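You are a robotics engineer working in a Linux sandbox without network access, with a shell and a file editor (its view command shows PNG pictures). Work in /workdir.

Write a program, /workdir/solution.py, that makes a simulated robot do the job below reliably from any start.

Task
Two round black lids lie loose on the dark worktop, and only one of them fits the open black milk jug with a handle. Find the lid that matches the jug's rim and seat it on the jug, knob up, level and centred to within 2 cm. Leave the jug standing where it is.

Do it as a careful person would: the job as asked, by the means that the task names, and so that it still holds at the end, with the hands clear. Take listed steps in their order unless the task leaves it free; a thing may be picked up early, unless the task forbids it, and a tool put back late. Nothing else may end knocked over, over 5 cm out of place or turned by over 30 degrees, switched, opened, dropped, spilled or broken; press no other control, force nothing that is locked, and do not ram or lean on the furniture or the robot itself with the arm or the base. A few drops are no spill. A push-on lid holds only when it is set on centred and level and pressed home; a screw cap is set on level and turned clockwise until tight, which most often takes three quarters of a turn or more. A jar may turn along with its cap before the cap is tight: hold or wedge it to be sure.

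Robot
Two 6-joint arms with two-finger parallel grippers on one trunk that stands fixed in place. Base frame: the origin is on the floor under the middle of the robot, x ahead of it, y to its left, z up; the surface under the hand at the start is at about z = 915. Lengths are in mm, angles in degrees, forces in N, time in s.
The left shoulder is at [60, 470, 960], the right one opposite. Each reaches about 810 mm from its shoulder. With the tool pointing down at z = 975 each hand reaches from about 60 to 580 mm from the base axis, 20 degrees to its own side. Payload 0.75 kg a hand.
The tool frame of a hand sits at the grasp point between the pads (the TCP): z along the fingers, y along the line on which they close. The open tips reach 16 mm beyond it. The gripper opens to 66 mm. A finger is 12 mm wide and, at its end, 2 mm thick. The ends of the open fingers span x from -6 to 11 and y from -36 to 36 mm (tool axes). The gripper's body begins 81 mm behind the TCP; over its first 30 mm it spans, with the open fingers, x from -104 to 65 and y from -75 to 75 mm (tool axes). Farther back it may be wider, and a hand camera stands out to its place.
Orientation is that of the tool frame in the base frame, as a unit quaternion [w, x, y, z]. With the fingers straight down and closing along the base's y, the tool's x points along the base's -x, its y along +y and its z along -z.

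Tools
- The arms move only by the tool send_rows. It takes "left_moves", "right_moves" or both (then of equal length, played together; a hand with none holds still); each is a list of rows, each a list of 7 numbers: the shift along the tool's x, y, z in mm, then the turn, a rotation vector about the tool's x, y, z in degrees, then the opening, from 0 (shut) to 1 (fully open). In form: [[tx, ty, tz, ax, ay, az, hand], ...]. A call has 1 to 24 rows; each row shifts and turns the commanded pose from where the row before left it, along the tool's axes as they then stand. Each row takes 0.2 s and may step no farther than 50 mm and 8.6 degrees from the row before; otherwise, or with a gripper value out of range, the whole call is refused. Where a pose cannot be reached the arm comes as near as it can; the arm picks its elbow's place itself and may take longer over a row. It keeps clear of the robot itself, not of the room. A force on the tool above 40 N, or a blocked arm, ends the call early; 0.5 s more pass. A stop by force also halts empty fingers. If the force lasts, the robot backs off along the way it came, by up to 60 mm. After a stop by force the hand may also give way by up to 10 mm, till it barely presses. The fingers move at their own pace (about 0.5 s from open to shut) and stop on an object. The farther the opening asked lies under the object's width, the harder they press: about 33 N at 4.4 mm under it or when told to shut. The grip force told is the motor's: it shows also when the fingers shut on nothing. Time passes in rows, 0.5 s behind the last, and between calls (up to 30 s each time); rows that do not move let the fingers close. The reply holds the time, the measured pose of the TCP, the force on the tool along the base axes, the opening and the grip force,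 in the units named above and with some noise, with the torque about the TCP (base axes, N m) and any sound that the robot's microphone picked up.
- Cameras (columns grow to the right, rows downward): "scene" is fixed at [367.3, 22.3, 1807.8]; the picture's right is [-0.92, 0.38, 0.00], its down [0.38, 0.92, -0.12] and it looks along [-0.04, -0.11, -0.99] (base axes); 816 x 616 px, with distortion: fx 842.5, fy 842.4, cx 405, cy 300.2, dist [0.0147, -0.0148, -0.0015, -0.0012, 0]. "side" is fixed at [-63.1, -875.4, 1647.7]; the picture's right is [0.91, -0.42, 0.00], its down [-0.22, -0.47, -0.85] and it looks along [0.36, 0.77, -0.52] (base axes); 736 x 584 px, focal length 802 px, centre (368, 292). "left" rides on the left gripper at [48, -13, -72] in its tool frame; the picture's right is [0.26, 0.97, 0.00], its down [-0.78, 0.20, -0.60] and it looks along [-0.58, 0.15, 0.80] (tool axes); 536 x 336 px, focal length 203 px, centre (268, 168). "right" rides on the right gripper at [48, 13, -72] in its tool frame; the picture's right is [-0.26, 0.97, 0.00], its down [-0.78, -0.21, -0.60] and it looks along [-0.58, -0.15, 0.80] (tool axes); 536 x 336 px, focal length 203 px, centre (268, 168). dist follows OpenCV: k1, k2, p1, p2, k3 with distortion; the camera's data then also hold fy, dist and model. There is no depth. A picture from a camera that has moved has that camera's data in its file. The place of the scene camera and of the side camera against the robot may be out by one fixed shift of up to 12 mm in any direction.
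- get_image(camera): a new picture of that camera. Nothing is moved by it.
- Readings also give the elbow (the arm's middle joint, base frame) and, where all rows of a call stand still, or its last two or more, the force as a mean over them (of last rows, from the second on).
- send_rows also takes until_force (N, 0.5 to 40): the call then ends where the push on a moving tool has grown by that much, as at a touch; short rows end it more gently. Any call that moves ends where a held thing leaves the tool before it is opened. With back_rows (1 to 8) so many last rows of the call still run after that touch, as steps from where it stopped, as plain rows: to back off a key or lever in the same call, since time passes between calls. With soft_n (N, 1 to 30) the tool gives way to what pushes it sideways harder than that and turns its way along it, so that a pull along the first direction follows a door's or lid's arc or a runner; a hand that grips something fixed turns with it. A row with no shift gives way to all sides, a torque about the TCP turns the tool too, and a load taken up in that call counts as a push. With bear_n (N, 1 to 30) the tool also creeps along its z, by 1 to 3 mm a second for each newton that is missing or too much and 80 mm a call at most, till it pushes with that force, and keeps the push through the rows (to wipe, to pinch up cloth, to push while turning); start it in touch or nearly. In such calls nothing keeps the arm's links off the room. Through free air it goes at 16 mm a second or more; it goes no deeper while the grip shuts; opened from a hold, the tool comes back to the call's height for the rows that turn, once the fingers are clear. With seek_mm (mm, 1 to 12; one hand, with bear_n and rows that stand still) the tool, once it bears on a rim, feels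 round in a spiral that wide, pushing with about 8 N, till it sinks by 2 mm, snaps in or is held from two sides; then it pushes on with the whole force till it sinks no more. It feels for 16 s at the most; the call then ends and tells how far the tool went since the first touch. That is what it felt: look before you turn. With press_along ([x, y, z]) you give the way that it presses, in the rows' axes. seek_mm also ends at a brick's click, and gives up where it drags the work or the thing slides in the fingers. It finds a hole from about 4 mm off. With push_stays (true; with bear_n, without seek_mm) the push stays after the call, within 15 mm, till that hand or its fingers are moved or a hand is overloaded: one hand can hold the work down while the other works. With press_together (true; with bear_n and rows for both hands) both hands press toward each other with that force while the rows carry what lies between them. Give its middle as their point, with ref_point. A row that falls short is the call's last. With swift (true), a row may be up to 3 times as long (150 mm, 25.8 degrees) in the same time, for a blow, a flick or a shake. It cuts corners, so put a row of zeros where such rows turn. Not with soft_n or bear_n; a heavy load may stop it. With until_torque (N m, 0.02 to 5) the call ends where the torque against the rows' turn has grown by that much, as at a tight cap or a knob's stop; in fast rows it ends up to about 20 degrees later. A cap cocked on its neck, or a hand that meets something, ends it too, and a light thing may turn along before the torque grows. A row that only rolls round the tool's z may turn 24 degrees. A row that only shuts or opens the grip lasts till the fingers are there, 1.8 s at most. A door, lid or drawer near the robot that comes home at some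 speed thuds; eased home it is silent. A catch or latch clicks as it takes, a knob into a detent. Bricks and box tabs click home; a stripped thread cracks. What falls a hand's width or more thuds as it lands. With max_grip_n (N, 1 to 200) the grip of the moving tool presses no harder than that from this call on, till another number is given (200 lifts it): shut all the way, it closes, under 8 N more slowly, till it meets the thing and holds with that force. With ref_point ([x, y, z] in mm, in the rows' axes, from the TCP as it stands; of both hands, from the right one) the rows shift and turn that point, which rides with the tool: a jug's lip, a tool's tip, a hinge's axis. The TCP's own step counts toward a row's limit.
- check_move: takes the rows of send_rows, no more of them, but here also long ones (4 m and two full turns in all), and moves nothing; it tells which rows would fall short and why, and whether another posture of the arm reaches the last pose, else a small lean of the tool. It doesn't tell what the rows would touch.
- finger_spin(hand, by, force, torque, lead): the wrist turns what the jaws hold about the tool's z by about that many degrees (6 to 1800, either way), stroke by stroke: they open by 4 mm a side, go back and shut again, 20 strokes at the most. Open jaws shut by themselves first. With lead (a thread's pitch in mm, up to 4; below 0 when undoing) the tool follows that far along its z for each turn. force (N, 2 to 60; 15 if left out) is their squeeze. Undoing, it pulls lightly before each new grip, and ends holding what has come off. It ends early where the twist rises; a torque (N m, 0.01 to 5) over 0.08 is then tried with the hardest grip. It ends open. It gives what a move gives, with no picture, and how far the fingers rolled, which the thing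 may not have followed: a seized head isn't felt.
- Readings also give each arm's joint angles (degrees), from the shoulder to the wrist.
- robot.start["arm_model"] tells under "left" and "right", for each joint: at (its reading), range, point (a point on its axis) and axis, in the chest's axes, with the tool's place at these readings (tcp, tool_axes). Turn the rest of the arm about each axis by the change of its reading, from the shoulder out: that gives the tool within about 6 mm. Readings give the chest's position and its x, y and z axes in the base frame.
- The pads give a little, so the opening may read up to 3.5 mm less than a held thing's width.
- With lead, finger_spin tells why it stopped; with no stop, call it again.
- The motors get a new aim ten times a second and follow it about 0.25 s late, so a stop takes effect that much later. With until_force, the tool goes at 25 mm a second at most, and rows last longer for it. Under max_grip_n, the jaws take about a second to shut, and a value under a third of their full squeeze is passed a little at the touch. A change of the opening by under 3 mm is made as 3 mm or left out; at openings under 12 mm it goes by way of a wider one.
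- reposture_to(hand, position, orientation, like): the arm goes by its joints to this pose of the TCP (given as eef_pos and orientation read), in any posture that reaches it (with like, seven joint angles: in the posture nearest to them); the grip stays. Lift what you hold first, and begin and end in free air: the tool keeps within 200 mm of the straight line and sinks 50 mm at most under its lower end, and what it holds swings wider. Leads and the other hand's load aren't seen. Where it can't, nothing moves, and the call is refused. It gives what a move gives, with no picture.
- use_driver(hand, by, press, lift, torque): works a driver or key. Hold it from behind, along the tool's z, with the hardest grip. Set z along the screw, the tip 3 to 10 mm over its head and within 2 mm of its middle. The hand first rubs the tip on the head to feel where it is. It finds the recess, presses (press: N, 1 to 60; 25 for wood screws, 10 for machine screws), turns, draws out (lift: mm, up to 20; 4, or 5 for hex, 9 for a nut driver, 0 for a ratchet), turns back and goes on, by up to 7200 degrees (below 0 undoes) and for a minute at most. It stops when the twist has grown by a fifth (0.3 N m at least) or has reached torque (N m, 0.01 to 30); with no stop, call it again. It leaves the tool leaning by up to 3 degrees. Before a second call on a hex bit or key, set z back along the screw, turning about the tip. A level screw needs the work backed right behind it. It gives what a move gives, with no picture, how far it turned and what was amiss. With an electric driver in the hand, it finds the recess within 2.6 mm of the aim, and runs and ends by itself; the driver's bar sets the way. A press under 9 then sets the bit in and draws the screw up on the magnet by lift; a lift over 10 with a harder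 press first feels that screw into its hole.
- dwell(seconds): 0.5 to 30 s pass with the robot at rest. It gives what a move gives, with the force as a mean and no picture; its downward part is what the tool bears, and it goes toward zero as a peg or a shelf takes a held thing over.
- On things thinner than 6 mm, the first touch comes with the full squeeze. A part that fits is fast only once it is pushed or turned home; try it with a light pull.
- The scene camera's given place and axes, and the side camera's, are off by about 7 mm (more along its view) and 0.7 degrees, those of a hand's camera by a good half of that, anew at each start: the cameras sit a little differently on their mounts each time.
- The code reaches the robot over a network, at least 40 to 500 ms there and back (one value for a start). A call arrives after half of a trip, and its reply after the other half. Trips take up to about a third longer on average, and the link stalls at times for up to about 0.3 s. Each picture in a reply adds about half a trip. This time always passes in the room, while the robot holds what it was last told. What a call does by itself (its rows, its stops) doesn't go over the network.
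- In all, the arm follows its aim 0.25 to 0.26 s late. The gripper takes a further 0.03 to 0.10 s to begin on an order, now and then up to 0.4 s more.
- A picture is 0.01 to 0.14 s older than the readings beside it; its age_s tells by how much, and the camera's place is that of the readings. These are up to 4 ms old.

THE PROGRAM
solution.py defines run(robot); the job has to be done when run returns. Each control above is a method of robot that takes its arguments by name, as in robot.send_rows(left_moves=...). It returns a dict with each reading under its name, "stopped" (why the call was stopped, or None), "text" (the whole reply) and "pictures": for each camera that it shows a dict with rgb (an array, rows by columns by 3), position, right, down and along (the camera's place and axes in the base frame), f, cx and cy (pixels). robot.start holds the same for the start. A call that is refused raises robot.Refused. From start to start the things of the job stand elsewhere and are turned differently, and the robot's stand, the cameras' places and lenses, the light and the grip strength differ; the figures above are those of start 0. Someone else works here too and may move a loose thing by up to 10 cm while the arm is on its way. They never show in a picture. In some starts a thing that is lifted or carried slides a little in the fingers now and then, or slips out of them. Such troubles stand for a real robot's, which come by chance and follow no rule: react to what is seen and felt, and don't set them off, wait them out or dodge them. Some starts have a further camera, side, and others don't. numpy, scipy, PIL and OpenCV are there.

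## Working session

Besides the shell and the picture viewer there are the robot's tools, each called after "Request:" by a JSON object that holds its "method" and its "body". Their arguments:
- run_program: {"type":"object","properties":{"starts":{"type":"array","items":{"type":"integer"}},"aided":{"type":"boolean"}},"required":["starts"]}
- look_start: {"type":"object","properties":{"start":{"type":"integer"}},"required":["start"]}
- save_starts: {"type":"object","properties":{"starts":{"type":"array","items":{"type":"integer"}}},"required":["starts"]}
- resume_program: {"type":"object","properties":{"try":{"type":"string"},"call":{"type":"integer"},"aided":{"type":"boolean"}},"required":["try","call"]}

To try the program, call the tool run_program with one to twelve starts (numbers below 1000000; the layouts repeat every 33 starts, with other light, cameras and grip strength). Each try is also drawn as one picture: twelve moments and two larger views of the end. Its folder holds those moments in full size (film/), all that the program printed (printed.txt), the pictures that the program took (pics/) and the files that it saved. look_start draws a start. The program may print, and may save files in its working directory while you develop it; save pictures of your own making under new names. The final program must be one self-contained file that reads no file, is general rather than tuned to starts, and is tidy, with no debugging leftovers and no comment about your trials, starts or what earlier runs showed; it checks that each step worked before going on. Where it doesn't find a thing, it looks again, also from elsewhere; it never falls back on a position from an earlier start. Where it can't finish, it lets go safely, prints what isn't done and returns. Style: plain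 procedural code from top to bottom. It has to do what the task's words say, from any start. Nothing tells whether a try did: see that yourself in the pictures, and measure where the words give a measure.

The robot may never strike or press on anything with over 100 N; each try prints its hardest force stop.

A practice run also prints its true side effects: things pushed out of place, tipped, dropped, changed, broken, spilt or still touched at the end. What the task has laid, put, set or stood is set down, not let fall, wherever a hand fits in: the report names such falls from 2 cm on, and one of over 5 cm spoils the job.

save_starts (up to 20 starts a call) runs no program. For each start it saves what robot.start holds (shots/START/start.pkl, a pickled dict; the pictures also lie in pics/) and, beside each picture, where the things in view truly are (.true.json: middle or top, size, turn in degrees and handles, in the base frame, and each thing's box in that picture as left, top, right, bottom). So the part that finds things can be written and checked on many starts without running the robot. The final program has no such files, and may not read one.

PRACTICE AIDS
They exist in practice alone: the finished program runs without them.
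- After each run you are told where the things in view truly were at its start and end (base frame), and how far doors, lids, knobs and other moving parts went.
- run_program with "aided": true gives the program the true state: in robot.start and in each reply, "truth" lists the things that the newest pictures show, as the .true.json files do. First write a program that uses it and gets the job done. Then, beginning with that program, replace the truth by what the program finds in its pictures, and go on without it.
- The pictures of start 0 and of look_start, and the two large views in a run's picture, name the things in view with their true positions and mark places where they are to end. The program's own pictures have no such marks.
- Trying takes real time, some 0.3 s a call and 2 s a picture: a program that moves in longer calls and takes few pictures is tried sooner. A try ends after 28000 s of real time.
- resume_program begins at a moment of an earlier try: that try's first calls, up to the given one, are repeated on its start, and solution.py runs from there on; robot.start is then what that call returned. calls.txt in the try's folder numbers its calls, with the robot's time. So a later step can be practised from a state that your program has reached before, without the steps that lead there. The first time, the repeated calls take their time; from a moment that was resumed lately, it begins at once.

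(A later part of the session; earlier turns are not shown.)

```bash
cd /workdir; ls; ls dev; cat dev/build.sh; cat dev/p1.py
```

```text
crop.py
dev
dev_v1
dev_v2
pics
reach.py
runs
sheet.py
shots
solution.py
start0
tab.py
a5.py
build.sh
ds.py
e1.py
e2.py
e3.py
e4.py
e5.py
e6.py
e7.py
final.py
fing.py
force_blind.py
force_rim.py
fr.py
hook.py
kin.py
lib.py
mont.py
p1.py
p2.py
p3.py
servo.py
show.py
showlog.py
t_cock.py
t_held.py
t_held2.py
t_held3.py
t_held4.py
t_held5.py
t_held6.py
t_hs.py
t_hs2.py
t_hs3.py
t_hs4.py
t_load.py
t_mask.py
t_onjug.py
t_pale.py
t_plan.py
t_plan2.py
t_plan3.py
t_rim.py
t_rim2.py
t_s3.py
t_side.py
t_side2.py
t_sight.py
t_surv.py
t_surv2.py
t_swing.py
tr.py
vis.py
zoom.py
cd /workdir; cat dev/p1.py dev/p2.py dev/p3.py > dev/final.py
if [ "$1" = clean ]; then cp dev/final.py solution.py; else cat dev/final.py dev/hook.py > solution.py; fi
python3 -c "import ast;ast.parse(open('solution.py').read())"; wc -l dev/final.py
"""Seat the lid that fits on the open milk jug.

The scene camera finds the jug and the lid of its size. A hand takes the lid by
its knob with the tool tilted, so that the hand's own camera sees the lid and
the rim in one picture, steers the lid over the rim by that picture and lowers
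it in. Lengths are in mm, angles in degrees, places in the base frame. A step
that fails raises RuntimeError, and the job is taken up again from a new look.
"""
import cv2
import numpy as np
from scipy import ndimage
from scipy.spatial.transform import Rotation

UP = np.array([0.0, 0.0, 1.0])
ZERO = np.zeros(3)
WORKTOP = 915.0

# The arms. A posture is (azimuth, shoulder, elbow, rotation vector of the wrist).
SHOULDER = {"left": np.array([60.0, 470.0, 960.0]), "right": np.array([60.0, -470.0, 960.0])}
UPPER_ARM, FOREARM, HAND = 305.9, 300.0, 200.0
REACH = 599.0                                # shoulder to wrist, with the elbow still a little bent
EASY_REACH = 540.0                           # beyond this the joints' friction may read as a stop by force
NOD = np.array([0, 1.0, 0, 0, 0, 0])         # one degree down by the shoulder alone
HOP = 4.5                                    # a rise of the shoulder that its friction cannot swallow
MOST_BIAS = np.array([1, 2.5, 3, 2, 2, 2])   # a joint that trails by more is held up by something
TRAVEL_HEIGHT, CARRY_HEIGHT = 1210.0, 1105.0
PADS = np.array([2.5, 0, 6.6])               # where the fingers press on a knob, in the tool frame
HAND_SPHERES = np.array([                    # x, y, z in the tool frame, and radius
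    [2, -36, 0, 12], [2, 36, 0, 12], [0, -50, -45, 22], [0, 50, -45, 22],
    [0, -55, -96, 25], [0, 55, -96, 25], [45, 0, -88, 30], [-75, 0, -100, 35],
    [0, 0, -140, 45], [0, 0, -200, 45]], float)

# The things, as the edges that a camera sees of them. A ring is (radius, height,
# whole or near half, points), a wall is (radius, from, to, points). The jug's
# origin is the middle of its rim, the lid's is the middle of its underside.
RIM, JUG_HEIGHT, HANDLE_REACH = 45.0, 110.0, 87.0
PLUG, PLUG_DEPTH, KNOB = RIM - 5, 6.0, 11.0
JUG = {"rings": [(RIM, 0, True, 56), (RIM - 3, 0, True, 56), (RIM - 0.5, 1 - JUG_HEIGHT, False, 32)],
       "walls": [(RIM, -100, -4, 16)]}
LID = {"rings": [(RIM + 1.6, 10, True, 64), (RIM + 1.8, 6.2, False, 48),
                 (KNOB, 34, True, 14), (KNOB, 10, False, 14)],
       "walls": [(KNOB, 12, 32, 7), (RIM + 2, 6.6, 9.4, 3)]}
FINGER_EDGES = [                             # ends in the tool frame and points, of one open finger
    ((8.8, 32.4, 15.1), (-1.1, 32.4, 15.0), 8), ((-1.1, 32.4, 15.0), (-21.2, 37.8, -42.0), 16),
    ((8.8, 32.4, 15.1), (17.0, 37.9, -30.2), 10), ((2.4, 34.3, -1.8), (-12.8, 38.4, -44.6), 10),
    ((2.4, 34.3, -1.8), (8.9, 38.0, -36.2), 10), ((6.9, 32.6, 21.8), (16.8, 52.3, -25.5), 16)]
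FINGERS = {"lines": [(np.multiply(a, (1, s, 1)), np.multiply(b, (1, s, 1)), n)
                     for a, b, n in FINGER_EDGES for s in (1, -1)]}
GOOD_FIT, FAIR_FIT = 0.33, 0.23              # share of its edges that shows of a thing found, or followed

SEARCH_PITCHES = (143, 130, 160)             # of a hand that looks over the worktop
GRASP_HEIGHT, GRASP_SHORT = 28.0, 4.0        # the TCP over the lid's underside, and short of its axis
LID_LOOKS = [(75, 60), (30, 22), (0, 8)]     # (behind, over) the grasp, on the way in
JUG_LOOKS = [(35, 45), (20, 42)]
SIDE_STEP = {"left": -45.0, "right": 45.0}   # along the tool's y, to look past a lid that hides the rim
HOVER = 12.0                                 # the lid's underside over the rim while it is lined up
PECKS = (0, -1.5, 1.5, 0, -3, 3)             # how far beyond the rim's middle each try sets the lid
COCKED = 7.0                                 # the lean of a lid that has one side on the rim's edge
RELAY_COST = 3.0
MAP_CORNER, MAP_CELL = np.array([0.0, -700.0, WORKTOP]), 4.0


# ---------------------------------------------------------------- geometry

def unit(v):
    return v / np.linalg.norm(v, axis=-1, keepdims=True)


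def level(v):
    return v * (1, 1, 0)


def turn(rotvec):
    return Rotation.from_rotvec(rotvec, degrees=True).as_matrix()


def rotvec(R):
    return Rotation.from_matrix(R).as_rotvec(degrees=True)


def heading(azimuth, pitch):
    """The frame whose z points that far round and that far down from straight up."""
    return Rotation.from_euler("ZY", [azimuth, pitch], degrees=True).as_matrix()


def angle_between(a, b):
    return np.degrees(np.arccos(np.clip(a @ b, -1, 1)))


def turn_onto(a, b):
    return turn(unit(np.cross(a, b) + 1e-12) * angle_between(a, b))


def circle(radius, n=36):
    t = np.arange(n) * 2 * np.pi / n
    return radius * np.stack([np.cos(t), np.sin(t), 0 * t], -1)


def posture_of(side, p, R):
    d = p - HAND * R[:, 2] - SHOULDER[side]
    elbow = np.arccos(np.clip((d @ d - UPPER_ARM ** 2 - FOREARM ** 2) / (2 * UPPER_ARM * FOREARM), -1, 1))
    shoulder = (np.arctan2(np.hypot(d[0], d[1]), d[2])
                - np.arctan2(FOREARM * np.sin(elbow), UPPER_ARM + FOREARM * np.cos(elbow)))
    q = np.degrees([np.arctan2(d[1], d[0]), shoulder, elbow])
    return np.r_[q, rotvec(heading(q[0], q[1] + q[2]).T @ R)]


def pose_of(side, q):
    forearm = heading(q[0], q[1] + q[2])
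    R = forearm @ turn(q[3:])
    return SHOULDER[side] + UPPER_ARM * heading(q[0], q[1])[:, 2] + FOREARM * forearm[:, 2] + HAND * R[:, 2], R


def stretch(side, p, R):
    return np.linalg.norm(p - HAND * R[:, 2] - SHOULDER[side])


def drawn_in(side, p, R, reach=REACH):
    """The point p, drawn toward the shoulder at the same height till it is in reach."""
    d = p - HAND * R[:, 2] - SHOULDER[side]
    excess = np.hypot(d[0], d[1]) - np.sqrt(reach ** 2 - d[2] ** 2)
    return p - max(excess, 0) * unit(level(d))


def overhead(side, p, R):
    return drawn_in(side, level(p) + TRAVEL_HEIGHT * UP, R, EASY_REACH)


def leaned_out(side, point, R, tip, most=7.0):
    """The pose that has tip (tool frame) at point, leaning a little flatter than R if reach needs it."""
    across = unit(np.cross(point - SHOULDER[side], UP))
    for lean in np.arange(0, most, 0.25):
        leaned = turn(lean * across) @ R
        if stretch(side, point - leaned @ tip, leaned) <= REACH:
            return point - leaned @ tip, leaned
    raise RuntimeError(f"{point.round()} is out of the {side} hand's reach")


# ---------------------------------------------------------------- fitting shapes to pictures

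def project(pic, points):
    d = points - pic["position"]
    depth = np.maximum(d @ pic["along"], 1.0)
    x, y = d @ pic["right"] / depth, d @ pic["down"] / depth
    if "dist" in pic:
        k1, k2, p1, p2, k3 = pic["dist"]
        r2 = np.minimum(x * x + y * y, 1.5)
        k = 1 + r2 * (k1 + r2 * (k2 + r2 * k3))
        x, y = (x * k + 2 * p1 * x * y + p2 * (r2 + 2 * x * x),
                y * k + p1 * (r2 + 2 * y * y) + 2 * p2 * x * y)
    return np.stack([pic["cx"] + pic["f"] * x, pic["cy"] + pic.get("fy", pic["f"]) * y], -1) - 0.5


def sample(image, uv):
    flat = uv.reshape(-1, 2).astype(np.float32)
    rows = np.pad(flat, ((0, -len(flat) % 1024), (0, 0))).reshape(-1, 1024, 2)
    values = cv2.remap(image, rows, None, cv2.INTER_LINEAR)
    return values.reshape(-1, *image.shape[2:])[:len(flat)].reshape(uv.shape[:-1] + image.shape[2:])


def in_view(pic, uv, hidden=None):
    height, width = pic["rgb"].shape[:2]
    seen = (uv[..., 0] > 2) & (uv[..., 0] < width - 3) & (uv[..., 1] > 2) & (uv[..., 1] < height - 3)
    return seen if hidden is None else seen & (sample(hidden, uv) < 0.5)


def silhouette(pic, points):
    mask = np.zeros(pic["rgb"].shape[:2], np.float32)
    cv2.fillConvexPoly(mask, cv2.convexHull(project(pic, points).round().astype(np.int32)), 1)
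    return cv2.dilate(mask, np.ones((3, 3)))


def with_edges(pic):
    """Add the thin edges: (cos, sin) of twice their normal's angle, times a strength up to 1."""
    r, g, b = cv2.split(cv2.GaussianBlur(np.sqrt(pic["rgb"].astype(np.float32) / 255 + 0.01), (0, 0), 0.9))
    image = cv2.merge([(r + g + b) / 3, 1.5 * (r - g), 0.7 * (g - b)])
    gx, gy = cv2.Scharr(image, -1, 1, 0) / 32, cv2.Scharr(image, -1, 0, 1) / 32
    c, s = (gx * gx - gy * gy).sum(2), (2 * gx * gy).sum(2)
    power, angle = np.hypot(c, s), np.arctan2(s, c) / 2
    v, u = np.indices(power.shape, dtype=np.float32)
    du, dv = np.cos(angle), np.sin(angle)
    ridge = ((power >= cv2.remap(power, u + du, v + dv, cv2.INTER_LINEAR))
             & (power >= cv2.remap(power, u - du, v - dv, cv2.INTER_LINEAR)))
    grain = max(8 * np.percentile(power, 35), 0.004 ** 2)
    weight = ridge / (power + grain) / np.maximum(abs(du), abs(dv))
    return dict(pic, edges=cv2.merge([c * weight, s * weight]))


def outline(shape, centre, axis, eye):
    """Points (from the centre) and tangents of the shape's edges, as seen from eye."""
    front = unit(eye - centre - axis * ((eye - centre) @ axis))
    aside, distance = np.cross(axis, front), (eye - centre) @ front
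    points, tangents = [], []
    for radius, height, whole, n in shape.get("rings", []):
        t = (np.arange(n) + 0.5) * 2 * np.pi / n
        t = t[whole | (np.cos(t) * distance > radius), None]
        points.append(radius * (np.cos(t) * front + np.sin(t) * aside) + height * axis)
        tangents.append(np.cos(t) * aside - np.sin(t) * front)
    lines = list(shape.get("lines", []))
    for radius, low, high, n in shape.get("walls", []):
        if distance > 1.2 * radius:
            c = radius / distance
            for s in (np.sqrt(1 - c * c), -np.sqrt(1 - c * c)):
                foot = radius * (c * front + s * aside)
                lines.append((foot + low * axis, foot + high * axis, n))
    for a, b, n in lines:
        points.append(a + (b - a) * (np.arange(n)[:, None] + 0.5) / n)
        tangents.append(np.tile(unit(b - a), (n, 1)))
    return np.vstack(points), np.vstack(tangents)


def trace(pic, points, tangents):
    """Pixels of edge points, their normals, and the normals coded like the picture's edges."""
    uv = project(pic, points)
    du, dv = np.moveaxis(unit(project(pic, points + 0.5 * tangents) - uv + 1e-9), -1, 0)
    return uv, np.stack([-dv, du], -1), np.stack([dv * dv - du * du, -2 * du * dv], -1)


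def refine(pic, shape, centre, axis, shifts, turns, hidden=None):
    """Pull a shape onto the edges near it. The shifts and turns tell how it may well have moved."""
    steps, drift = np.arange(-6, 6.01, 0.5), np.zeros(len(shifts) + len(turns))
    for width in (3, 2.5, 2, 1.5, 1.2, 1, 1, 0.8, 0.8):
        points, tangents = outline(shape, centre, axis, pic["position"])
        uv, normals, codes = trace(pic, centre + points, tangents)
        seen = in_view(pic, uv, hidden)
        if seen.sum() < 12:
            return {"centre": centre, "axis": axis, "score": 0.0}
        points, uv, normals, codes = points[seen], uv[seen], normals[seen], codes[seen]
        edges = sample(pic["edges"], uv[:, None] + steps[:, None] * normals[:, None])
        strength = np.linalg.norm(edges, axis=-1)
        agreement = np.clip((edges * codes[:, None]).sum(-1) / (strength + 1e-6), 0, 1) ** 4
        pull = 0.5 * strength * agreement * np.exp(-steps ** 2 / (2 * width ** 2))
        support = pull.sum(1)
        offset, weight = pull @ steps / (support + 1e-6), support / (support + 0.25)
        motions = [*shifts, *(np.radians(np.cross(spin, points)) for spin in turns)]
        J = np.array([250 * ((project(pic, centre + points + m / 250) - uv) * normals).sum(1) for m in motions])
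        prior = 4 * width ** 2
        step = 1.3 * np.linalg.solve(J * weight @ J.T + prior * np.eye(len(J)), J @ (weight * offset) - prior * drift)
        centre, axis, drift = centre + step[:3] @ shifts, turn(step[3:] @ turns) @ axis, drift + step
    return {"centre": centre, "axis": axis, "score": np.minimum(support, 1).sum() / (len(support) + 10)}


def best_places(pic, grid, points, tangents, blur, count, hidden=None):
    """The places of a grid at which the edge points lie best on the picture's edges."""
    uv, _, codes = trace(pic, grid[..., None, :] + points, tangents)
    edges = sample(cv2.GaussianBlur(pic["edges"], (0, 0), blur) * 2.5 * blur, uv)
    seen = in_view(pic, uv, hidden)
    score = (np.clip((edges * codes).sum(-1), 0, 1) * seen).sum(-1) / (seen.sum(-1) + 8)
    peaks = score == ndimage.maximum_filter(score, 5)
    return grid[peaks][np.argsort(-score[peaks])[:count]]


def locate(pic, shape, centre, axis, span, hidden=None, slide=50.0, lean=5.0):
    """The best fit of a shape within span (x, y, z) of where it is expected; slide and lean rein the fit in."""
    pixel = np.linalg.norm(centre - pic["position"]) / pic["f"]
    step = max(2 * pixel, (8 * np.prod(span) / 12000) ** (1 / 3))
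    ticks = [np.arange(-(s // step), s // step + 1) * step for s in span]
    grid = centre + np.stack(np.meshgrid(*ticks, indexing="ij"), -1)
    points, tangents = outline(shape, centre, axis, pic["position"])
    places = best_places(pic, grid, points[::2], tangents[::2], max(1.2, 0.5 * step / pixel), 6, hidden)
    shifts, turns = slide * np.eye(3), lean * np.eye(3)[:2]
    fits = [refine(pic, shape, place, axis, shifts, turns, hidden) for place in [centre, *places]]
    return max(fits, key=lambda fit: fit["score"] - 0.1 * np.linalg.norm((fit["centre"] - centre) / span))
```

```bash
cd /workdir; cat dev/p2.py
```

```text
# ---------------------------------------------------------------- moving an arm

def take_up_arm(robot, side):
    """An arm's state. Its camera's true place is found from the open fingers in its picture.

    offset and tilt turn a pose in the scene camera's picture into this arm's readings, once it is gauged.
    """
    arm = {"robot": robot, "side": side, "grip": 1.0, "bias": 0.5 * NOD,
           "gauged": False, "offset": ZERO, "tilt": np.eye(3)}
    read(arm, robot.start)
    p, R = arm["aim"] = arm["pose"]
    pic = with_edges(robot.start["pictures"][side])
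    pic.update({key: R.T @ pic[key] for key in ("right", "down", "along")}, position=R.T @ (pic["position"] - p))
    fingers = locate(pic, FINGERS, ZERO, UP, (11, 11, 11), lean=0.01)
    arm["mount_error"] = fingers["centre"] if fingers["score"] > GOOD_FIT else ZERO
    return arm


def read(arm, reply):
    w, x, y, z = reply[arm["side"] + "_orientation"]
    arm["pose"] = np.array(reply[arm["side"] + "_eef_pos"]), Rotation.from_quat([x, y, z, w]).as_matrix()
    arm["gap"] = reply[arm["side"] + "_finger_gap"]


def glide(arm, goal, step):
    """Turn all joints evenly to a posture and come to rest. Tells why the robot stopped short, if it did."""
    side = arm["side"]
    start, (p, R) = posture_of(side, *arm["aim"]), pose_of(side, goal)
    length = max(1.3 * np.linalg.norm(p - arm["aim"][0]), 5 * np.linalg.norm(rotvec(arm["aim"][1].T @ R)),
                 10 * abs(goal - start)[0], 6 * abs(goal - start).max())
    poses = [pose_of(side, q) for q in np.linspace(start, goal, int(length / step) + 2)] + [(p, R)]
    rows = [np.r_[R0.T @ (p1 - p0), rotvec(R0.T @ R1), arm["grip"]].round(5).tolist()
            for (p0, R0), (p1, R1) in zip(poses, poses[1:])]
    for first in range(0, len(rows), 24):
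        reply = arm["robot"].send_rows(**{side + "_moves": rows[first:first + 24]})
        read(arm, reply)
        arm["aim"] = arm["pose"] if reply["stopped"] else poses[min(first + 24, len(rows))]
        if reply["stopped"]:
            return reply["stopped"]
    return None


def move(arm, p, R, step=30.0):
    """Go to a pose. After a stop by force it goes on more slowly: once, or more often with the arm stretched."""
    side = arm["side"]
    for stops in range(12):
        stopped = glide(arm, posture_of(side, p, R), min(step, 15.0) if stops else step)
        if not stopped:
            return
        if "force" not in stopped or (stops and stretch(side, *arm["pose"]) < EASY_REACH):
            break
    raise RuntimeError(f"the {side} arm was {stopped}")


def set_grip(arm, opening):
    arm["grip"] = opening
    move(arm, *arm["aim"])


def nod(arm, degrees, step=18.0):
    """Lower the hand (or raise it, below 0) by the shoulder alone; friction holds the other joints."""
    move(arm, *pose_of(arm["side"], posture_of(arm["side"], *arm["aim"]) + degrees * NOD), step)


def degrees_per_mm(side, point):
    return np.degrees(1 / np.linalg.norm(level(point - SHOULDER[side])))


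def settle(arm, p, R, tolerance, tip=ZERO):
    """Bring tip (tool frame) to where the pose puts it, correcting the soft joints by their readings.

    The shoulder always arrives from above, so that its friction acts the same way each time.
    """
    side = arm["side"]
    goal, per_mm = posture_of(side, p, R), degrees_per_mm(side, p)
    aim, error = goal + arm["bias"] - 0.2 * NOD, goal - posture_of(side, *arm["pose"])
    for _ in range(10):
        if error[1] < -(1.5 + tolerance) * per_mm:
            nod(arm, -HOP)
            move(arm, *pose_of(side, aim - HOP * NOD))
        else:
            aim[1] = max(aim[1], posture_of(side, *arm["aim"])[1])
        move(arm, *pose_of(side, aim), 24.0)
        now = posture_of(side, *arm["pose"])
        arm["bias"] = np.clip(aim - now, -MOST_BIAS, MOST_BIAS)
        high = (arm["pose"][0] + arm["pose"][1] @ tip - p - R @ tip)[2]
        lowered, lowered_R = pose_of(side, now + high * per_mm * NOD)
        miss = np.linalg.norm(level(lowered + lowered_R @ tip - p - R @ tip))
        if miss < tolerance and abs(high) < 1.5 + tolerance:
            return
        error = high * per_mm * NOD if miss < tolerance else goal - now
        aim = now + arm["bias"] + 0.8 * error
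    if np.hypot(miss, high) > 8 + tolerance:
        raise RuntimeError(f"the {side} hand does not get to {p.round()}")


def stand_off(arm, p, R, back, rise, tolerance):
    """Settle that far behind and over the pose."""
    point = p - back * unit(level(R[:, 2])) + rise * UP
    settle(arm, drawn_in(arm["side"], point, R), R, tolerance)


def lift(arm):
    """Up by the shoulder, till the hand and a lid in it would clear the jug."""
    p = arm["pose"][0]
    nod(arm, -HOP - max(CARRY_HEIGHT + arm["offset"][2] - p[2], 30) * degrees_per_mm(arm["side"], p))


def withdraw(arm):
    if arm["pose"][0][2] < TRAVEL_HEIGHT - 70:
        lift(arm)
        move(arm, overhead(arm["side"], *arm["aim"]), arm["aim"][1])


def travel(arm, p, R):
    withdraw(arm)
    move(arm, overhead(arm["side"], p, R), R)


def park(arm):
    """Back near the shoulder, out of the scene camera's view. A hand far out to its side draws in first."""
    shoulder = SHOULDER[arm["side"]]
    outward = np.array([0, np.sign(shoulder[1]), 0])
    place = shoulder + (100, 0, 220) - 55 * outward
    if np.linalg.norm(arm["aim"][0] - place) > 1:
        withdraw(arm)
        if (arm["aim"][0] - shoulder) @ outward > 40:
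            move(arm, shoulder + 220 * UP + 110 * outward, heading(90 * outward[1], 180))
        move(arm, place, heading(0, 180))


def hand_picture(arm):
    pic = with_edges(arm["robot"].get_image(camera=arm["side"])["pictures"][arm["side"]])
    return dict(pic, position=pic["position"] - arm["pose"][1] @ arm["mount_error"])


# ---------------------------------------------------------------- surveying the worktop

def with_worktop(pic):
    """Add the mask of the bare worktop, which is redder than what stands on it."""
    r, g, b = cv2.split(cv2.GaussianBlur(pic["rgb"].astype(np.float32), (0, 0), 2))
    redness = np.clip(1000 * (r - g) / (r + g + b + 15), 0, 200).astype(np.uint8)
    redder = cv2.threshold(redness, 0, 1, cv2.THRESH_OTSU)[1]
    return dict(pic, worktop=(redder * (g - b < 0.55 * (r - g))).astype(np.float32))


def candidates(pic, shape, height, doubted):
    """Places where the shape may stand at that height, each with a merit."""
    radius, ring_height = shape["rings"][0][:2]
    grid = np.stack(np.meshgrid(np.arange(220, 820, 3.0), np.arange(-540, 540, 3.0), height, indexing="ij"), -1)
    points, tangents = outline(shape, ZERO, UP, np.array([1e-3, 0, 1e3]))
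    eye, brightness, found = pic["position"], pic["rgb"].mean(2).astype(np.float32), []
    for place in best_places(pic, grid, points[::3], tangents[::3], 1.5, 16):
        inner = project(pic, place + ring_height * UP + np.vstack([circle(k * radius) for k in (0.4, 0.65, 0.9)]))
        outer = project(pic, place + ring_height * UP + np.vstack([circle(radius + 9), circle(radius + 25)]))
        seen, bare = in_view(pic, inner), in_view(pic, outer) & (sample(pic["worktop"], outer) > 0.5)
        if seen.sum() < 30 or bare.sum() < 15 or sample(pic["worktop"], inner)[seen].mean() > 0.6:
            continue
        fit = locate(pic, shape, place, UP, (14, 14, 28), lean=0.3)
        ground = np.median(sample(brightness, outer)[bare])
        pale_inside = sample(brightness, inner)[seen].mean() / ground
        pale_edge = np.median(sample(brightness, project(pic, fit["centre"] + ring_height * UP + circle(radius - 1)))) / ground
        merit = fit["score"] - 0.004 * max(abs(fit["centre"][2] - height) - 25, 0)   # of the right size
        merit -= 0.3 * np.clip(pale_edge - 1.7, 0, 1)                                # black at the edge
        if shape is LID:
            merit -= 0.3 * np.clip(pale_inside - 1.35, 0, 1)                         # black all over
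        else:
            merit -= 0.4 * np.clip(1.35 - pale_inside, 0, 0.25)                      # bright inside
        if merit > GOOD_FIT:
            centre = eye + (fit["centre"] - eye) * (height - eye[2]) / (fit["centre"][2] - eye[2])
            found.append((merit - 0.15 * sum(np.linalg.norm(centre - doubt) < 40 for doubt in doubted), centre))
    return found


def best_pair(jugs, lids):
    """The likeliest jug and lid that are not one and the same thing; None for what is missing."""
    pairs = [(a + b, jug, lid) for a, jug in jugs for b, lid in lids if np.linalg.norm(level(jug - lid)) > 2 * RIM - 10]
    pairs = pairs or [(a, jug, None) for a, jug in jugs] or [(0, None, None)]
    return max(pairs, key=lambda pair: pair[0])[1:]


def lid_on_jug(pic, seat):
    """The lid's place if the jug looks more lidded than open, else None."""
    merits = [(0, None)] + candidates(pic, LID, seat[2], [])
    merits = [(merit, lid) for merit, lid in merits if lid is None or np.linalg.norm(lid - seat) < RIM]
    merits += [(merit, None) for merit, jug in candidates(pic, JUG, seat[2] + PLUG_DEPTH, [])
               if np.linalg.norm(jug - seat) < 25]
    return max(merits, key=lambda pair: pair[0])[1]


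def survey(robot, arms, world):
    """Find the jug and the lid as wide as its rim: from the scene camera, else from the hands."""
    pic = world["pic"] = with_worktop(with_edges(robot.get_image(camera="scene")["pictures"]["scene"]))
    seat = world.get("seat")                 # known once the lid has been taken to the jug
    world["lid"] = None if seat is None else lid_on_jug(pic, seat)
    world["on_jug"] = world["lid"] is not None
    if world["on_jug"]:
        return
    jugs, lids = [], []
    for arm, pitch in [(None, None)] + [(arm, pitch) for pitch in SEARCH_PITCHES for arm in arms.values()]:
        if arm:
            inward = -np.sign(SHOULDER[arm["side"]][1])
            travel(arm, np.array([400.0, -130 * inward, 0]), heading(45 * inward, pitch))
            pic = with_worktop(hand_picture(arm))
            park(arm)
        jugs = jugs or candidates(pic, JUG, WORKTOP + JUG_HEIGHT, world["doubted"])
        lids += candidates(pic, LID, WORKTOP, world["doubted"])
        jug, lid = best_pair(jugs, lids)
        if lid is not None:
            world.update(jug=jug, lid=lid)
            return
    if seat is None:
        raise RuntimeError(f"the {'jug' if jug is None else 'lid'} is not to be seen")
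    world.update(lid=seat, on_jug=True)


def map_obstacles(world):
    """Add the worktop's front edge, the jug and its handle as posts (top and radius),
    and a map of the distance to whatever else is not seen to be bare worktop."""
    pic = world["pic"]
    cells = MAP_CORNER + MAP_CELL * np.stack(np.meshgrid(np.arange(250), np.arange(350), 0), -1)[:, :, 0]
    uv = project(pic, cells)
    bare = ndimage.binary_opening(in_view(pic, uv) & (sample(pic["worktop"], uv) > 0.5), iterations=3)
    patches, _ = ndimage.label(bare)
    world["front"] = np.percentile(cells[patches == np.bincount(patches[bare]).argmax()][:, 0], 2)
    ring = world["jug"] + circle(HANDLE_REACH - 15, 72)
    handle = ring[sample(pic["worktop"], project(pic, ring - 15 * UP)) < 0.7]
    world["posts"] = np.array([[*world["jug"], RIM]] + [[*point, 15] for point in handle])
    known = silhouette(pic, world["jug"] + np.vstack([circle(RIM + 6), circle(RIM + 6) - JUG_HEIGHT * UP]))
    known += silhouette(pic, world["lid"] + circle(RIM + 8))
    taken = ~bare & (sample(known, uv) == 0) & (cells[..., 0] > world["front"] + 40)
    patches, _ = ndimage.label(ndimage.binary_opening(taken, iterations=3))
    wide = MAP_CELL * ndimage.distance_transform_edt(patches > 0) > 35      # stains and glare are smaller
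    taken = np.isin(patches, patches[wide])
    distance = ndimage.distance_transform_edt(~taken) - ndimage.distance_transform_edt(taken)
    world["room"] = MAP_CELL * distance.astype(np.float32)


def room_at(world, points):
    """How far the scene camera's lines of sight through the points pass from obstacles."""
    eye = world["pic"]["position"]
    scale = (eye[2] - points[..., 2:]) / (eye[2] - WORKTOP)
    cells = (eye + (points - eye) / scale - MAP_CORNER)[..., :2] / MAP_CELL
    return scale[..., 0] * sample(world["room"], np.clip(cells, 0, np.subtract(world["room"].shape[::-1], 1)))


# ---------------------------------------------------------------- choosing how to go about it

def grasp_point(lid, R):
    return lid + GRASP_HEIGHT * UP - GRASP_SHORT * unit(level(R[:, 2]))


def crowding(world, side, path, R):
    """A cost for how near hand and forearm come to obstacles along a path of the TCP."""
    q = posture_of(side, path[0], R)
    forearm = -HAND * R[:, 2] - np.outer([70, 140], heading(q[0], q[1] + q[2])[:, 2])
    centres = path[:, None] + np.vstack([HAND_SPHERES[:, :3] @ R.T, forearm])
    radii = np.r_[HAND_SPHERES[:, 3], 35, 35]
    room = np.where(centres[..., 2] - radii < TRAVEL_HEIGHT - 30, room_at(world, centres) - radii, np.inf)
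    cost = (0.3 * np.clip(1 - room.min(0) / 40, 0, 2) ** 2 + np.clip(1 - room.min(0) / 15, 0, 3) ** 2 / 2).sum()
    if path[:, 2].min() < world["jug"][2]:
        off = centres[..., None, :] - world["posts"][:, :3]
        aside = np.linalg.norm(level(off), axis=-1) - world["posts"][:, 3]
        room = np.hypot(np.maximum(aside, 0), np.maximum(off[..., 2], 0)).min(-1) - radii
        cost += 3 * (np.clip(1 - room.min(0) / 30, 0, 3) ** 2).sum()
    return cost


def best_approach(world, arm, lid, tilt, stand_offs):
    """(cost, orientation as read) of the best way for a hand at that tilt to hold a lid at a place."""
    side, best = arm["side"], (np.inf, None)
    toward = lid - SHOULDER[side]
    for swing in sorted(range(-56, 57, 8), key=abs):
        R = heading(np.degrees(np.arctan2(toward[1], toward[0])) + swing, 180 - tilt)
        p = grasp_point(lid, R)
        as_read = p + arm["offset"], arm["tilt"] @ R
        strain = max(stretch(side, *as_read) - EASY_REACH, 0) / (REACH - EASY_REACH)
        cost = (swing / 50) ** 2 + 2.5 * strain ** 5
        if strain > 1.4 or cost > best[0]:
            continue
        wrist_bend = angle_between(turn(posture_of(side, *as_read)[3:])[:, 2], UP)
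        path = np.array([p - back * unit(level(R[:, 2])) + rise * UP for back, rise in stand_offs])
        path = np.vstack([path[::-1], np.linspace(path[0], overhead(side, path[0], R), 5)[1:]])
        cost += 2 * max(1 - wrist_bend / 16, 0) + crowding(world, side, path, R)
        if cost < best[0]:
            best = cost, as_read[1]
    return best


def best_carry(world, arms, source, target, target_stand_offs):
    """The best arm, tilt and orientations for taking the lid from source to target."""
    plans = []
    for arm in arms.values():
        for tilt in (55, 58, 61):
            pick_cost, pick_R = best_approach(world, arm, source, tilt, LID_LOOKS + [(0, 100), (0, 0)])
            put_cost, put_R = best_approach(world, arm, target, tilt, target_stand_offs + [(0, 0)])
            plans.append({"cost": pick_cost + put_cost + (tilt - 55) / 4, "arm": arm,
                          "pick_R": pick_R, "put_R": put_R, "target": target})
    return min(plans, key=lambda plan: plan["cost"])


def make_plan(world, arms):
    """Straight to the jug, or first to a free spot on the worktop from which a hand can get it there.

    A lid that lies on the jug without being seated always comes off first.
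    """
    seat, best = world["jug"] - PLUG_DEPTH * UP, {"cost": np.inf}
    if not world["on_jug"]:
        best = dict(best_carry(world, arms, world["lid"], seat, JUG_LOOKS), relay=False)
    if best["cost"] > RELAY_COST:
        spots = np.stack(np.meshgrid(np.arange(300, 680, 25.0), np.arange(-250, 250, 25.0), WORKTOP), -1).reshape(-1, 3)
        free = ((spots[:, 0] > world["front"] + RIM + 30) & (room_at(world, spots) > RIM + 25)
                & (np.linalg.norm(level(spots - world["jug"]), axis=-1) > HANDLE_REACH + RIM + 15))
        for spot in spots[free]:
            cost = RELAY_COST + best_carry(world, arms, spot, seat, JUG_LOOKS)["cost"]
            if cost < best["cost"]:
                first = best_carry(world, arms, world["lid"], spot, [(0, 160), (0, 100)])
                if cost + first["cost"] < best["cost"]:
                    best = dict(first, cost=cost + first["cost"], relay=True)
    if best["cost"] == np.inf:
        raise RuntimeError("no hand reaches both the lid and the jug")
    return best
```

```bash
cd /workdir; cat dev/p3.py
```

```text
# ---------------------------------------------------------------- the steps of the job

def gauge(arm, world):
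    """Look at the jug from near by, to learn how this arm's readings differ from the scene camera's."""
    side, centre = arm["side"], world["jug"]
    toward = unit(level(centre - SHOULDER[side]))
    R = heading(np.degrees(np.arctan2(toward[1], toward[0])), 125)
    p = drawn_in(side, centre - 65 * toward + 85 * UP, R, EASY_REACH)
    travel(arm, p, R)
    move(arm, p, R)
    fit = locate(hand_picture(arm), JUG, centre, UP, (50, 50, 30))
    if fit["score"] < GOOD_FIT or angle_between(fit["axis"], UP) > 15:
        world["doubted"].append(centre)
        raise RuntimeError("the jug is not where the scene camera saw it")
    p, tilt = arm["pose"][0], turn_onto(UP, fit["axis"])
    arm.update(gauged=True, tilt=tilt, offset=p + tilt.T @ (fit["centre"] - p) - centre)


def grasp_pose(side, centre, axis, level_R, most_lean=7.0):
    """The pose, as read, for the knob of a lid that the hand's camera sees at that centre and axis."""
    tilt = turn_onto(UP, axis)
    return leaned_out(side, centre + tilt @ grasp_point(ZERO, level_R), tilt @ level_R, ZERO, most_lean)


def sight_rim(arm, world, R):
    """Hover with the hand still empty, to see the rim from the very posture in which the lid may hide it."""
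    rim, level_R = {"centre": world["jug"] + arm["offset"], "axis": arm["tilt"] @ UP}, arm["tilt"].T @ R
    travel(arm, grasp_point(rim["centre"], R), R)
    for height, span in ((HOVER + 15, (24, 24, 18)), (HOVER, (6, 6, 6))):
        settle(arm, *grasp_pose(arm["side"], rim["centre"] + height * UP, rim["axis"], level_R, 10), 3)
        pic = hand_picture(arm)      # from a single start, the fit may take the rim's inner edge for its outer
        fits = [locate(pic, JUG, rim["centre"] + nudge, rim["axis"], span) for nudge in circle(4, 6)]
        rim = max(fits, key=lambda fit: fit["score"])
        if rim["score"] < GOOD_FIT or angle_between(rim["axis"], arm["tilt"] @ UP) > 8:
            arm["gauged"] = False
            raise RuntimeError("the jug's rim is not where it was seen")
    return rim


def holds_knob(arm):
    return arm["grip"] == 0 and abs(arm["gap"] - 2 * KNOB) < 5


def grip_knob(arm, lid):
    p, R = arm["pose"]
    arm["gripped"] = arm["held"] = R.T @ (lid["centre"] - p) * (1, 0, 1), unit(R.T @ lid["axis"] * (1, 0, 1))
    set_grip(arm, 0.0)
    if not holds_knob(arm):
        raise RuntimeError(f"the fingers shut to {arm['gap']} mm, not on the knob")


def pick(arm, world, R):
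    """Close in on the lid by the hand's camera, grip its knob and lift it."""
    lid, level_R = {"centre": world["lid"] + arm["offset"], "axis": arm["tilt"] @ UP}, arm["tilt"].T @ R
    p = grasp_point(lid["centre"], R)
    leans, slack = ([ZERO, *circle(COCKED, 6)], COCKED) if world["on_jug"] else ([ZERO], 0)
    travel(arm, p - LID_LOOKS[0][0] * unit(level(R[:, 2])), R)
    for (back, rise), span in zip(LID_LOOKS, ((32, 32, 20), (14, 14, 14), (8, 8, 8))):
        stand_off(arm, p, R, back, rise, 1.5 + back / 20)
        pic = hand_picture(arm)
        fits = [locate(pic, LID, lid["centre"], turn(lean) @ lid["axis"], span) for lean in leans]
        lid = max(fits, key=lambda fit: fit["score"])
        if lid["score"] < (GOOD_FIT if back else FAIR_FIT) or angle_between(lid["axis"], UP) > 15 + slack:
            world["doubted"].append(world["lid"])
            raise RuntimeError("the lid is not where it was seen")
        p, R = grasp_pose(arm["side"], lid["centre"], lid["axis"], level_R, 7 + slack)
    settle(arm, p, R, 1.5)
    arm["taken_from"] = arm["pose"]
    grip_knob(arm, lid)
    lift(arm)
    if not holds_knob(arm):
        raise RuntimeError("the lid has left the fingers")


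def set_down(arm, p, R):
    """Carry the lifted lid over a pose, lower it till the hand stops following, and let go."""
    stand_off(arm, p, R, 0, CARRY_HEIGHT + arm["offset"][2] - p[2], 15)
    stand_off(arm, p, R, 0, 25, 4)
    top = arm["pose"][0][2]
    for lowered in range(6, 60, 6):
        nod(arm, 6 * degrees_per_mm(arm["side"], p), 8.0)
        if lowered - (top - arm["pose"][0][2]) > 10:
            break
    set_grip(arm, 1.0)


def see_held_lid(arm, pic):
    """Where the lid is in the fingers; since it was gripped it may have slid along its knob and swung."""
    p, R = arm["pose"]
    across, fits = R[:, 1], []
    for degrees in range(-15, 16, 3):
        swung = turn(degrees * across) @ R
        centre, axis = p + R @ PADS + swung @ (arm["gripped"][0] - PADS), swung @ arm["gripped"][1]
        ahead = np.cross(across, axis)
        grid = centre + np.arange(-18, 5, 0.7)[:, None, None] * axis + np.arange(-2, 3)[:, None] * across
        shifts, turns = np.array([5 * axis, 2 * across, 1.5 * ahead]), np.array([2 * across, 0.7 * ahead])
        fits += [refine(pic, LID, place, axis, shifts, turns)
                 for place in best_places(pic, grid, *outline(LID, centre, axis, pic["position"]), 1.2, 2)]
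    lid = max(fits, key=lambda fit: fit["score"] - 0.01 * angle_between(fit["axis"], R @ arm["gripped"][1]))
    if lid["score"] < FAIR_FIT:
        raise RuntimeError("the lid is not to be seen in the fingers")
    arm["held"] = R.T @ (lid["centre"] - p), R.T @ lid["axis"]
    return lid


def see_lid_and_rim(arm, rim, span):
    """Both from one picture; a rim that does not show stays as expected, with a score of 0."""
    if not holds_knob(arm):
        raise RuntimeError("the lid has left the fingers")
    pic = hand_picture(arm)
    lid = see_held_lid(arm, pic)
    body = np.vstack([circle(RIM + 3) + 10 * UP, circle(RIM + 3) + 5 * UP, circle(PLUG + 1), circle(KNOB) + 34 * UP])
    hidden = silhouette(pic, lid["centre"] + body @ turn_onto(UP, lid["axis"]).T)
    fit = locate(pic, JUG, rim["centre"], rim["axis"], (span, span, 0.7 * span), hidden, span / 3, span / 5)
    shows = fit["score"] > GOOD_FIT and angle_between(fit["axis"], arm["tilt"] @ UP) < 8
    return lid, (fit if shows else dict(rim, score=0.0))


def carry_to_jug(arm, rim, R):
    """Bring the lifted lid near the rim and see, under it or else beside it, that the jug still stands there."""
    p = grasp_point(rim["centre"] - PLUG_DEPTH * UP, R)
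    for (back, rise), aside in zip(JUG_LOOKS, (0, SIDE_STEP[arm["side"]])):
        stand_off(arm, p + aside * R[:, 1], R, back, rise, 4)
        if see_lid_and_rim(arm, rim, 12)[1]["score"]:
            return
    raise RuntimeError("the jug does not show past the lid")


def descent(side, point, rim):
    """How a point moves for each mm that the shoulder lowers it, in the hand's picture."""
    across = np.cross(UP, point - SHOULDER[side])
    way = turn_onto(UP, rim["axis"]) @ np.cross(across, point - SHOULDER[side])
    return way / -(way @ rim["axis"])


def line_up(arm, rim, beyond):
    """Hover with the lid level and so placed that lowering it by the shoulder takes it into the rim."""
    side, R = arm["side"], arm["pose"][1]
    beyond = beyond * unit(np.cross(R[:, 1], rim["axis"]))
    for _ in range(6):
        if angle_between(R @ arm["held"][1], rim["axis"]) > 1.5:
            R = turn_onto(R @ arm["held"][1], rim["axis"]) @ R
        over = rim["centre"] + beyond - HOVER * descent(side, rim["centre"], rim)
        settle(arm, *leaned_out(side, over, R, arm["held"][0]), 0.7, arm["held"][0])
        lid, rim = see_lid_and_rim(arm, rim, 5)
        height = (lid["centre"] - rim["centre"]) @ rim["axis"]
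        miss = np.linalg.norm(lid["centre"] + height * descent(side, lid["centre"], rim) - rim["centre"] - beyond)
        if miss < 1.1 and height < HOVER + 6 and angle_between(lid["axis"], rim["axis"]) < 5:
            break
    return lid, rim


def plug_depth(lid, rim):
    """How far the highest point of the plug's lower edge is under the rim."""
    slant = np.radians(angle_between(lid["axis"], rim["axis"]))
    return (rim["centre"] - lid["centre"]) @ rim["axis"] - PLUG * np.sin(slant)


def put_in(arm, rim):
    """Lower the held lid into the rim and let go, taking it up again whenever it lands on the edge."""
    for beyond in PECKS:
        lid, rim = line_up(arm, rim, beyond)
        drop = (lid["centre"] - rim["centre"]) @ rim["axis"] + PLUG_DEPTH + 3
        nod(arm, drop * degrees_per_mm(arm["side"], arm["pose"][0]), 5.0)
        lid = see_held_lid(arm, hand_picture(arm))
        if plug_depth(lid, rim) < 0.5:
            continue
        set_grip(arm, 1.0)
        lid = see_held_lid(arm, hand_picture(arm))
        if plug_depth(lid, rim) > 2.5:
            return
        grip_knob(arm, lid)
    raise RuntimeError("the lid does not go into the rim")


def move_lid(arms, world):
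    """Take the lid onto the jug, or to a spot from which to take it there. Tells whether it went into the rim."""
    map_obstacles(world)
    while True:
        plan = make_plan(world, arms)
        arm = plan["arm"]
        for other in arms.values():
            if other is not arm:
                park(other)
        if arm["gauged"] or world["on_jug"]:
            break
        gauge(arm, world)
    if plan["relay"]:
        pick(arm, world, plan["pick_R"])
        set_down(arm, grasp_point(plan["target"] + arm["offset"], plan["put_R"]), plan["put_R"])
        print(f"The {arm['side']} hand set the lid down at {plan['target'][:2]}, to be taken from there.")
        return False
    rim = sight_rim(arm, world, plan["put_R"])
    pick(arm, world, plan["pick_R"])
    world["seat"] = plan["target"]
    carry_to_jug(arm, rim, plan["put_R"])
    put_in(arm, rim)
    return True


def clear_hands(arms):
    """Put a held lid back where it was taken, open the hands and park them."""
    for arm in arms.values():
        for _ in range(3):
            try:
                if holds_knob(arm):
                    lift(arm)
                if holds_knob(arm):
                    set_down(arm, *arm["taken_from"])
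                elif arm["grip"] < 1:
                    set_grip(arm, 1.0)
                park(arm)
                break
            except (RuntimeError, arm["robot"].Refused) as trouble:
                print(f"While clearing the hands, {trouble}.")


def run(robot):
    arms = {side: take_up_arm(robot, side) for side in SHOULDER}
    world, went_in = {"doubted": []}, False
    for _ in range(10):
        clear_hands(arms)
        try:
            survey(robot, arms, world)
            if went_in and np.linalg.norm(world["lid"] - world["seat"]) < 20:
                print("The lid is seated on the jug.")
                return
            went_in = move_lid(arms, world)
        except (RuntimeError, robot.Refused) as trouble:
            went_in = False
            print(f"Looking again, as {trouble}.")
    clear_hands(arms)
    print("The lid is in the jug's rim." if went_in else "Not done: the lid is not seated on the jug.")
```

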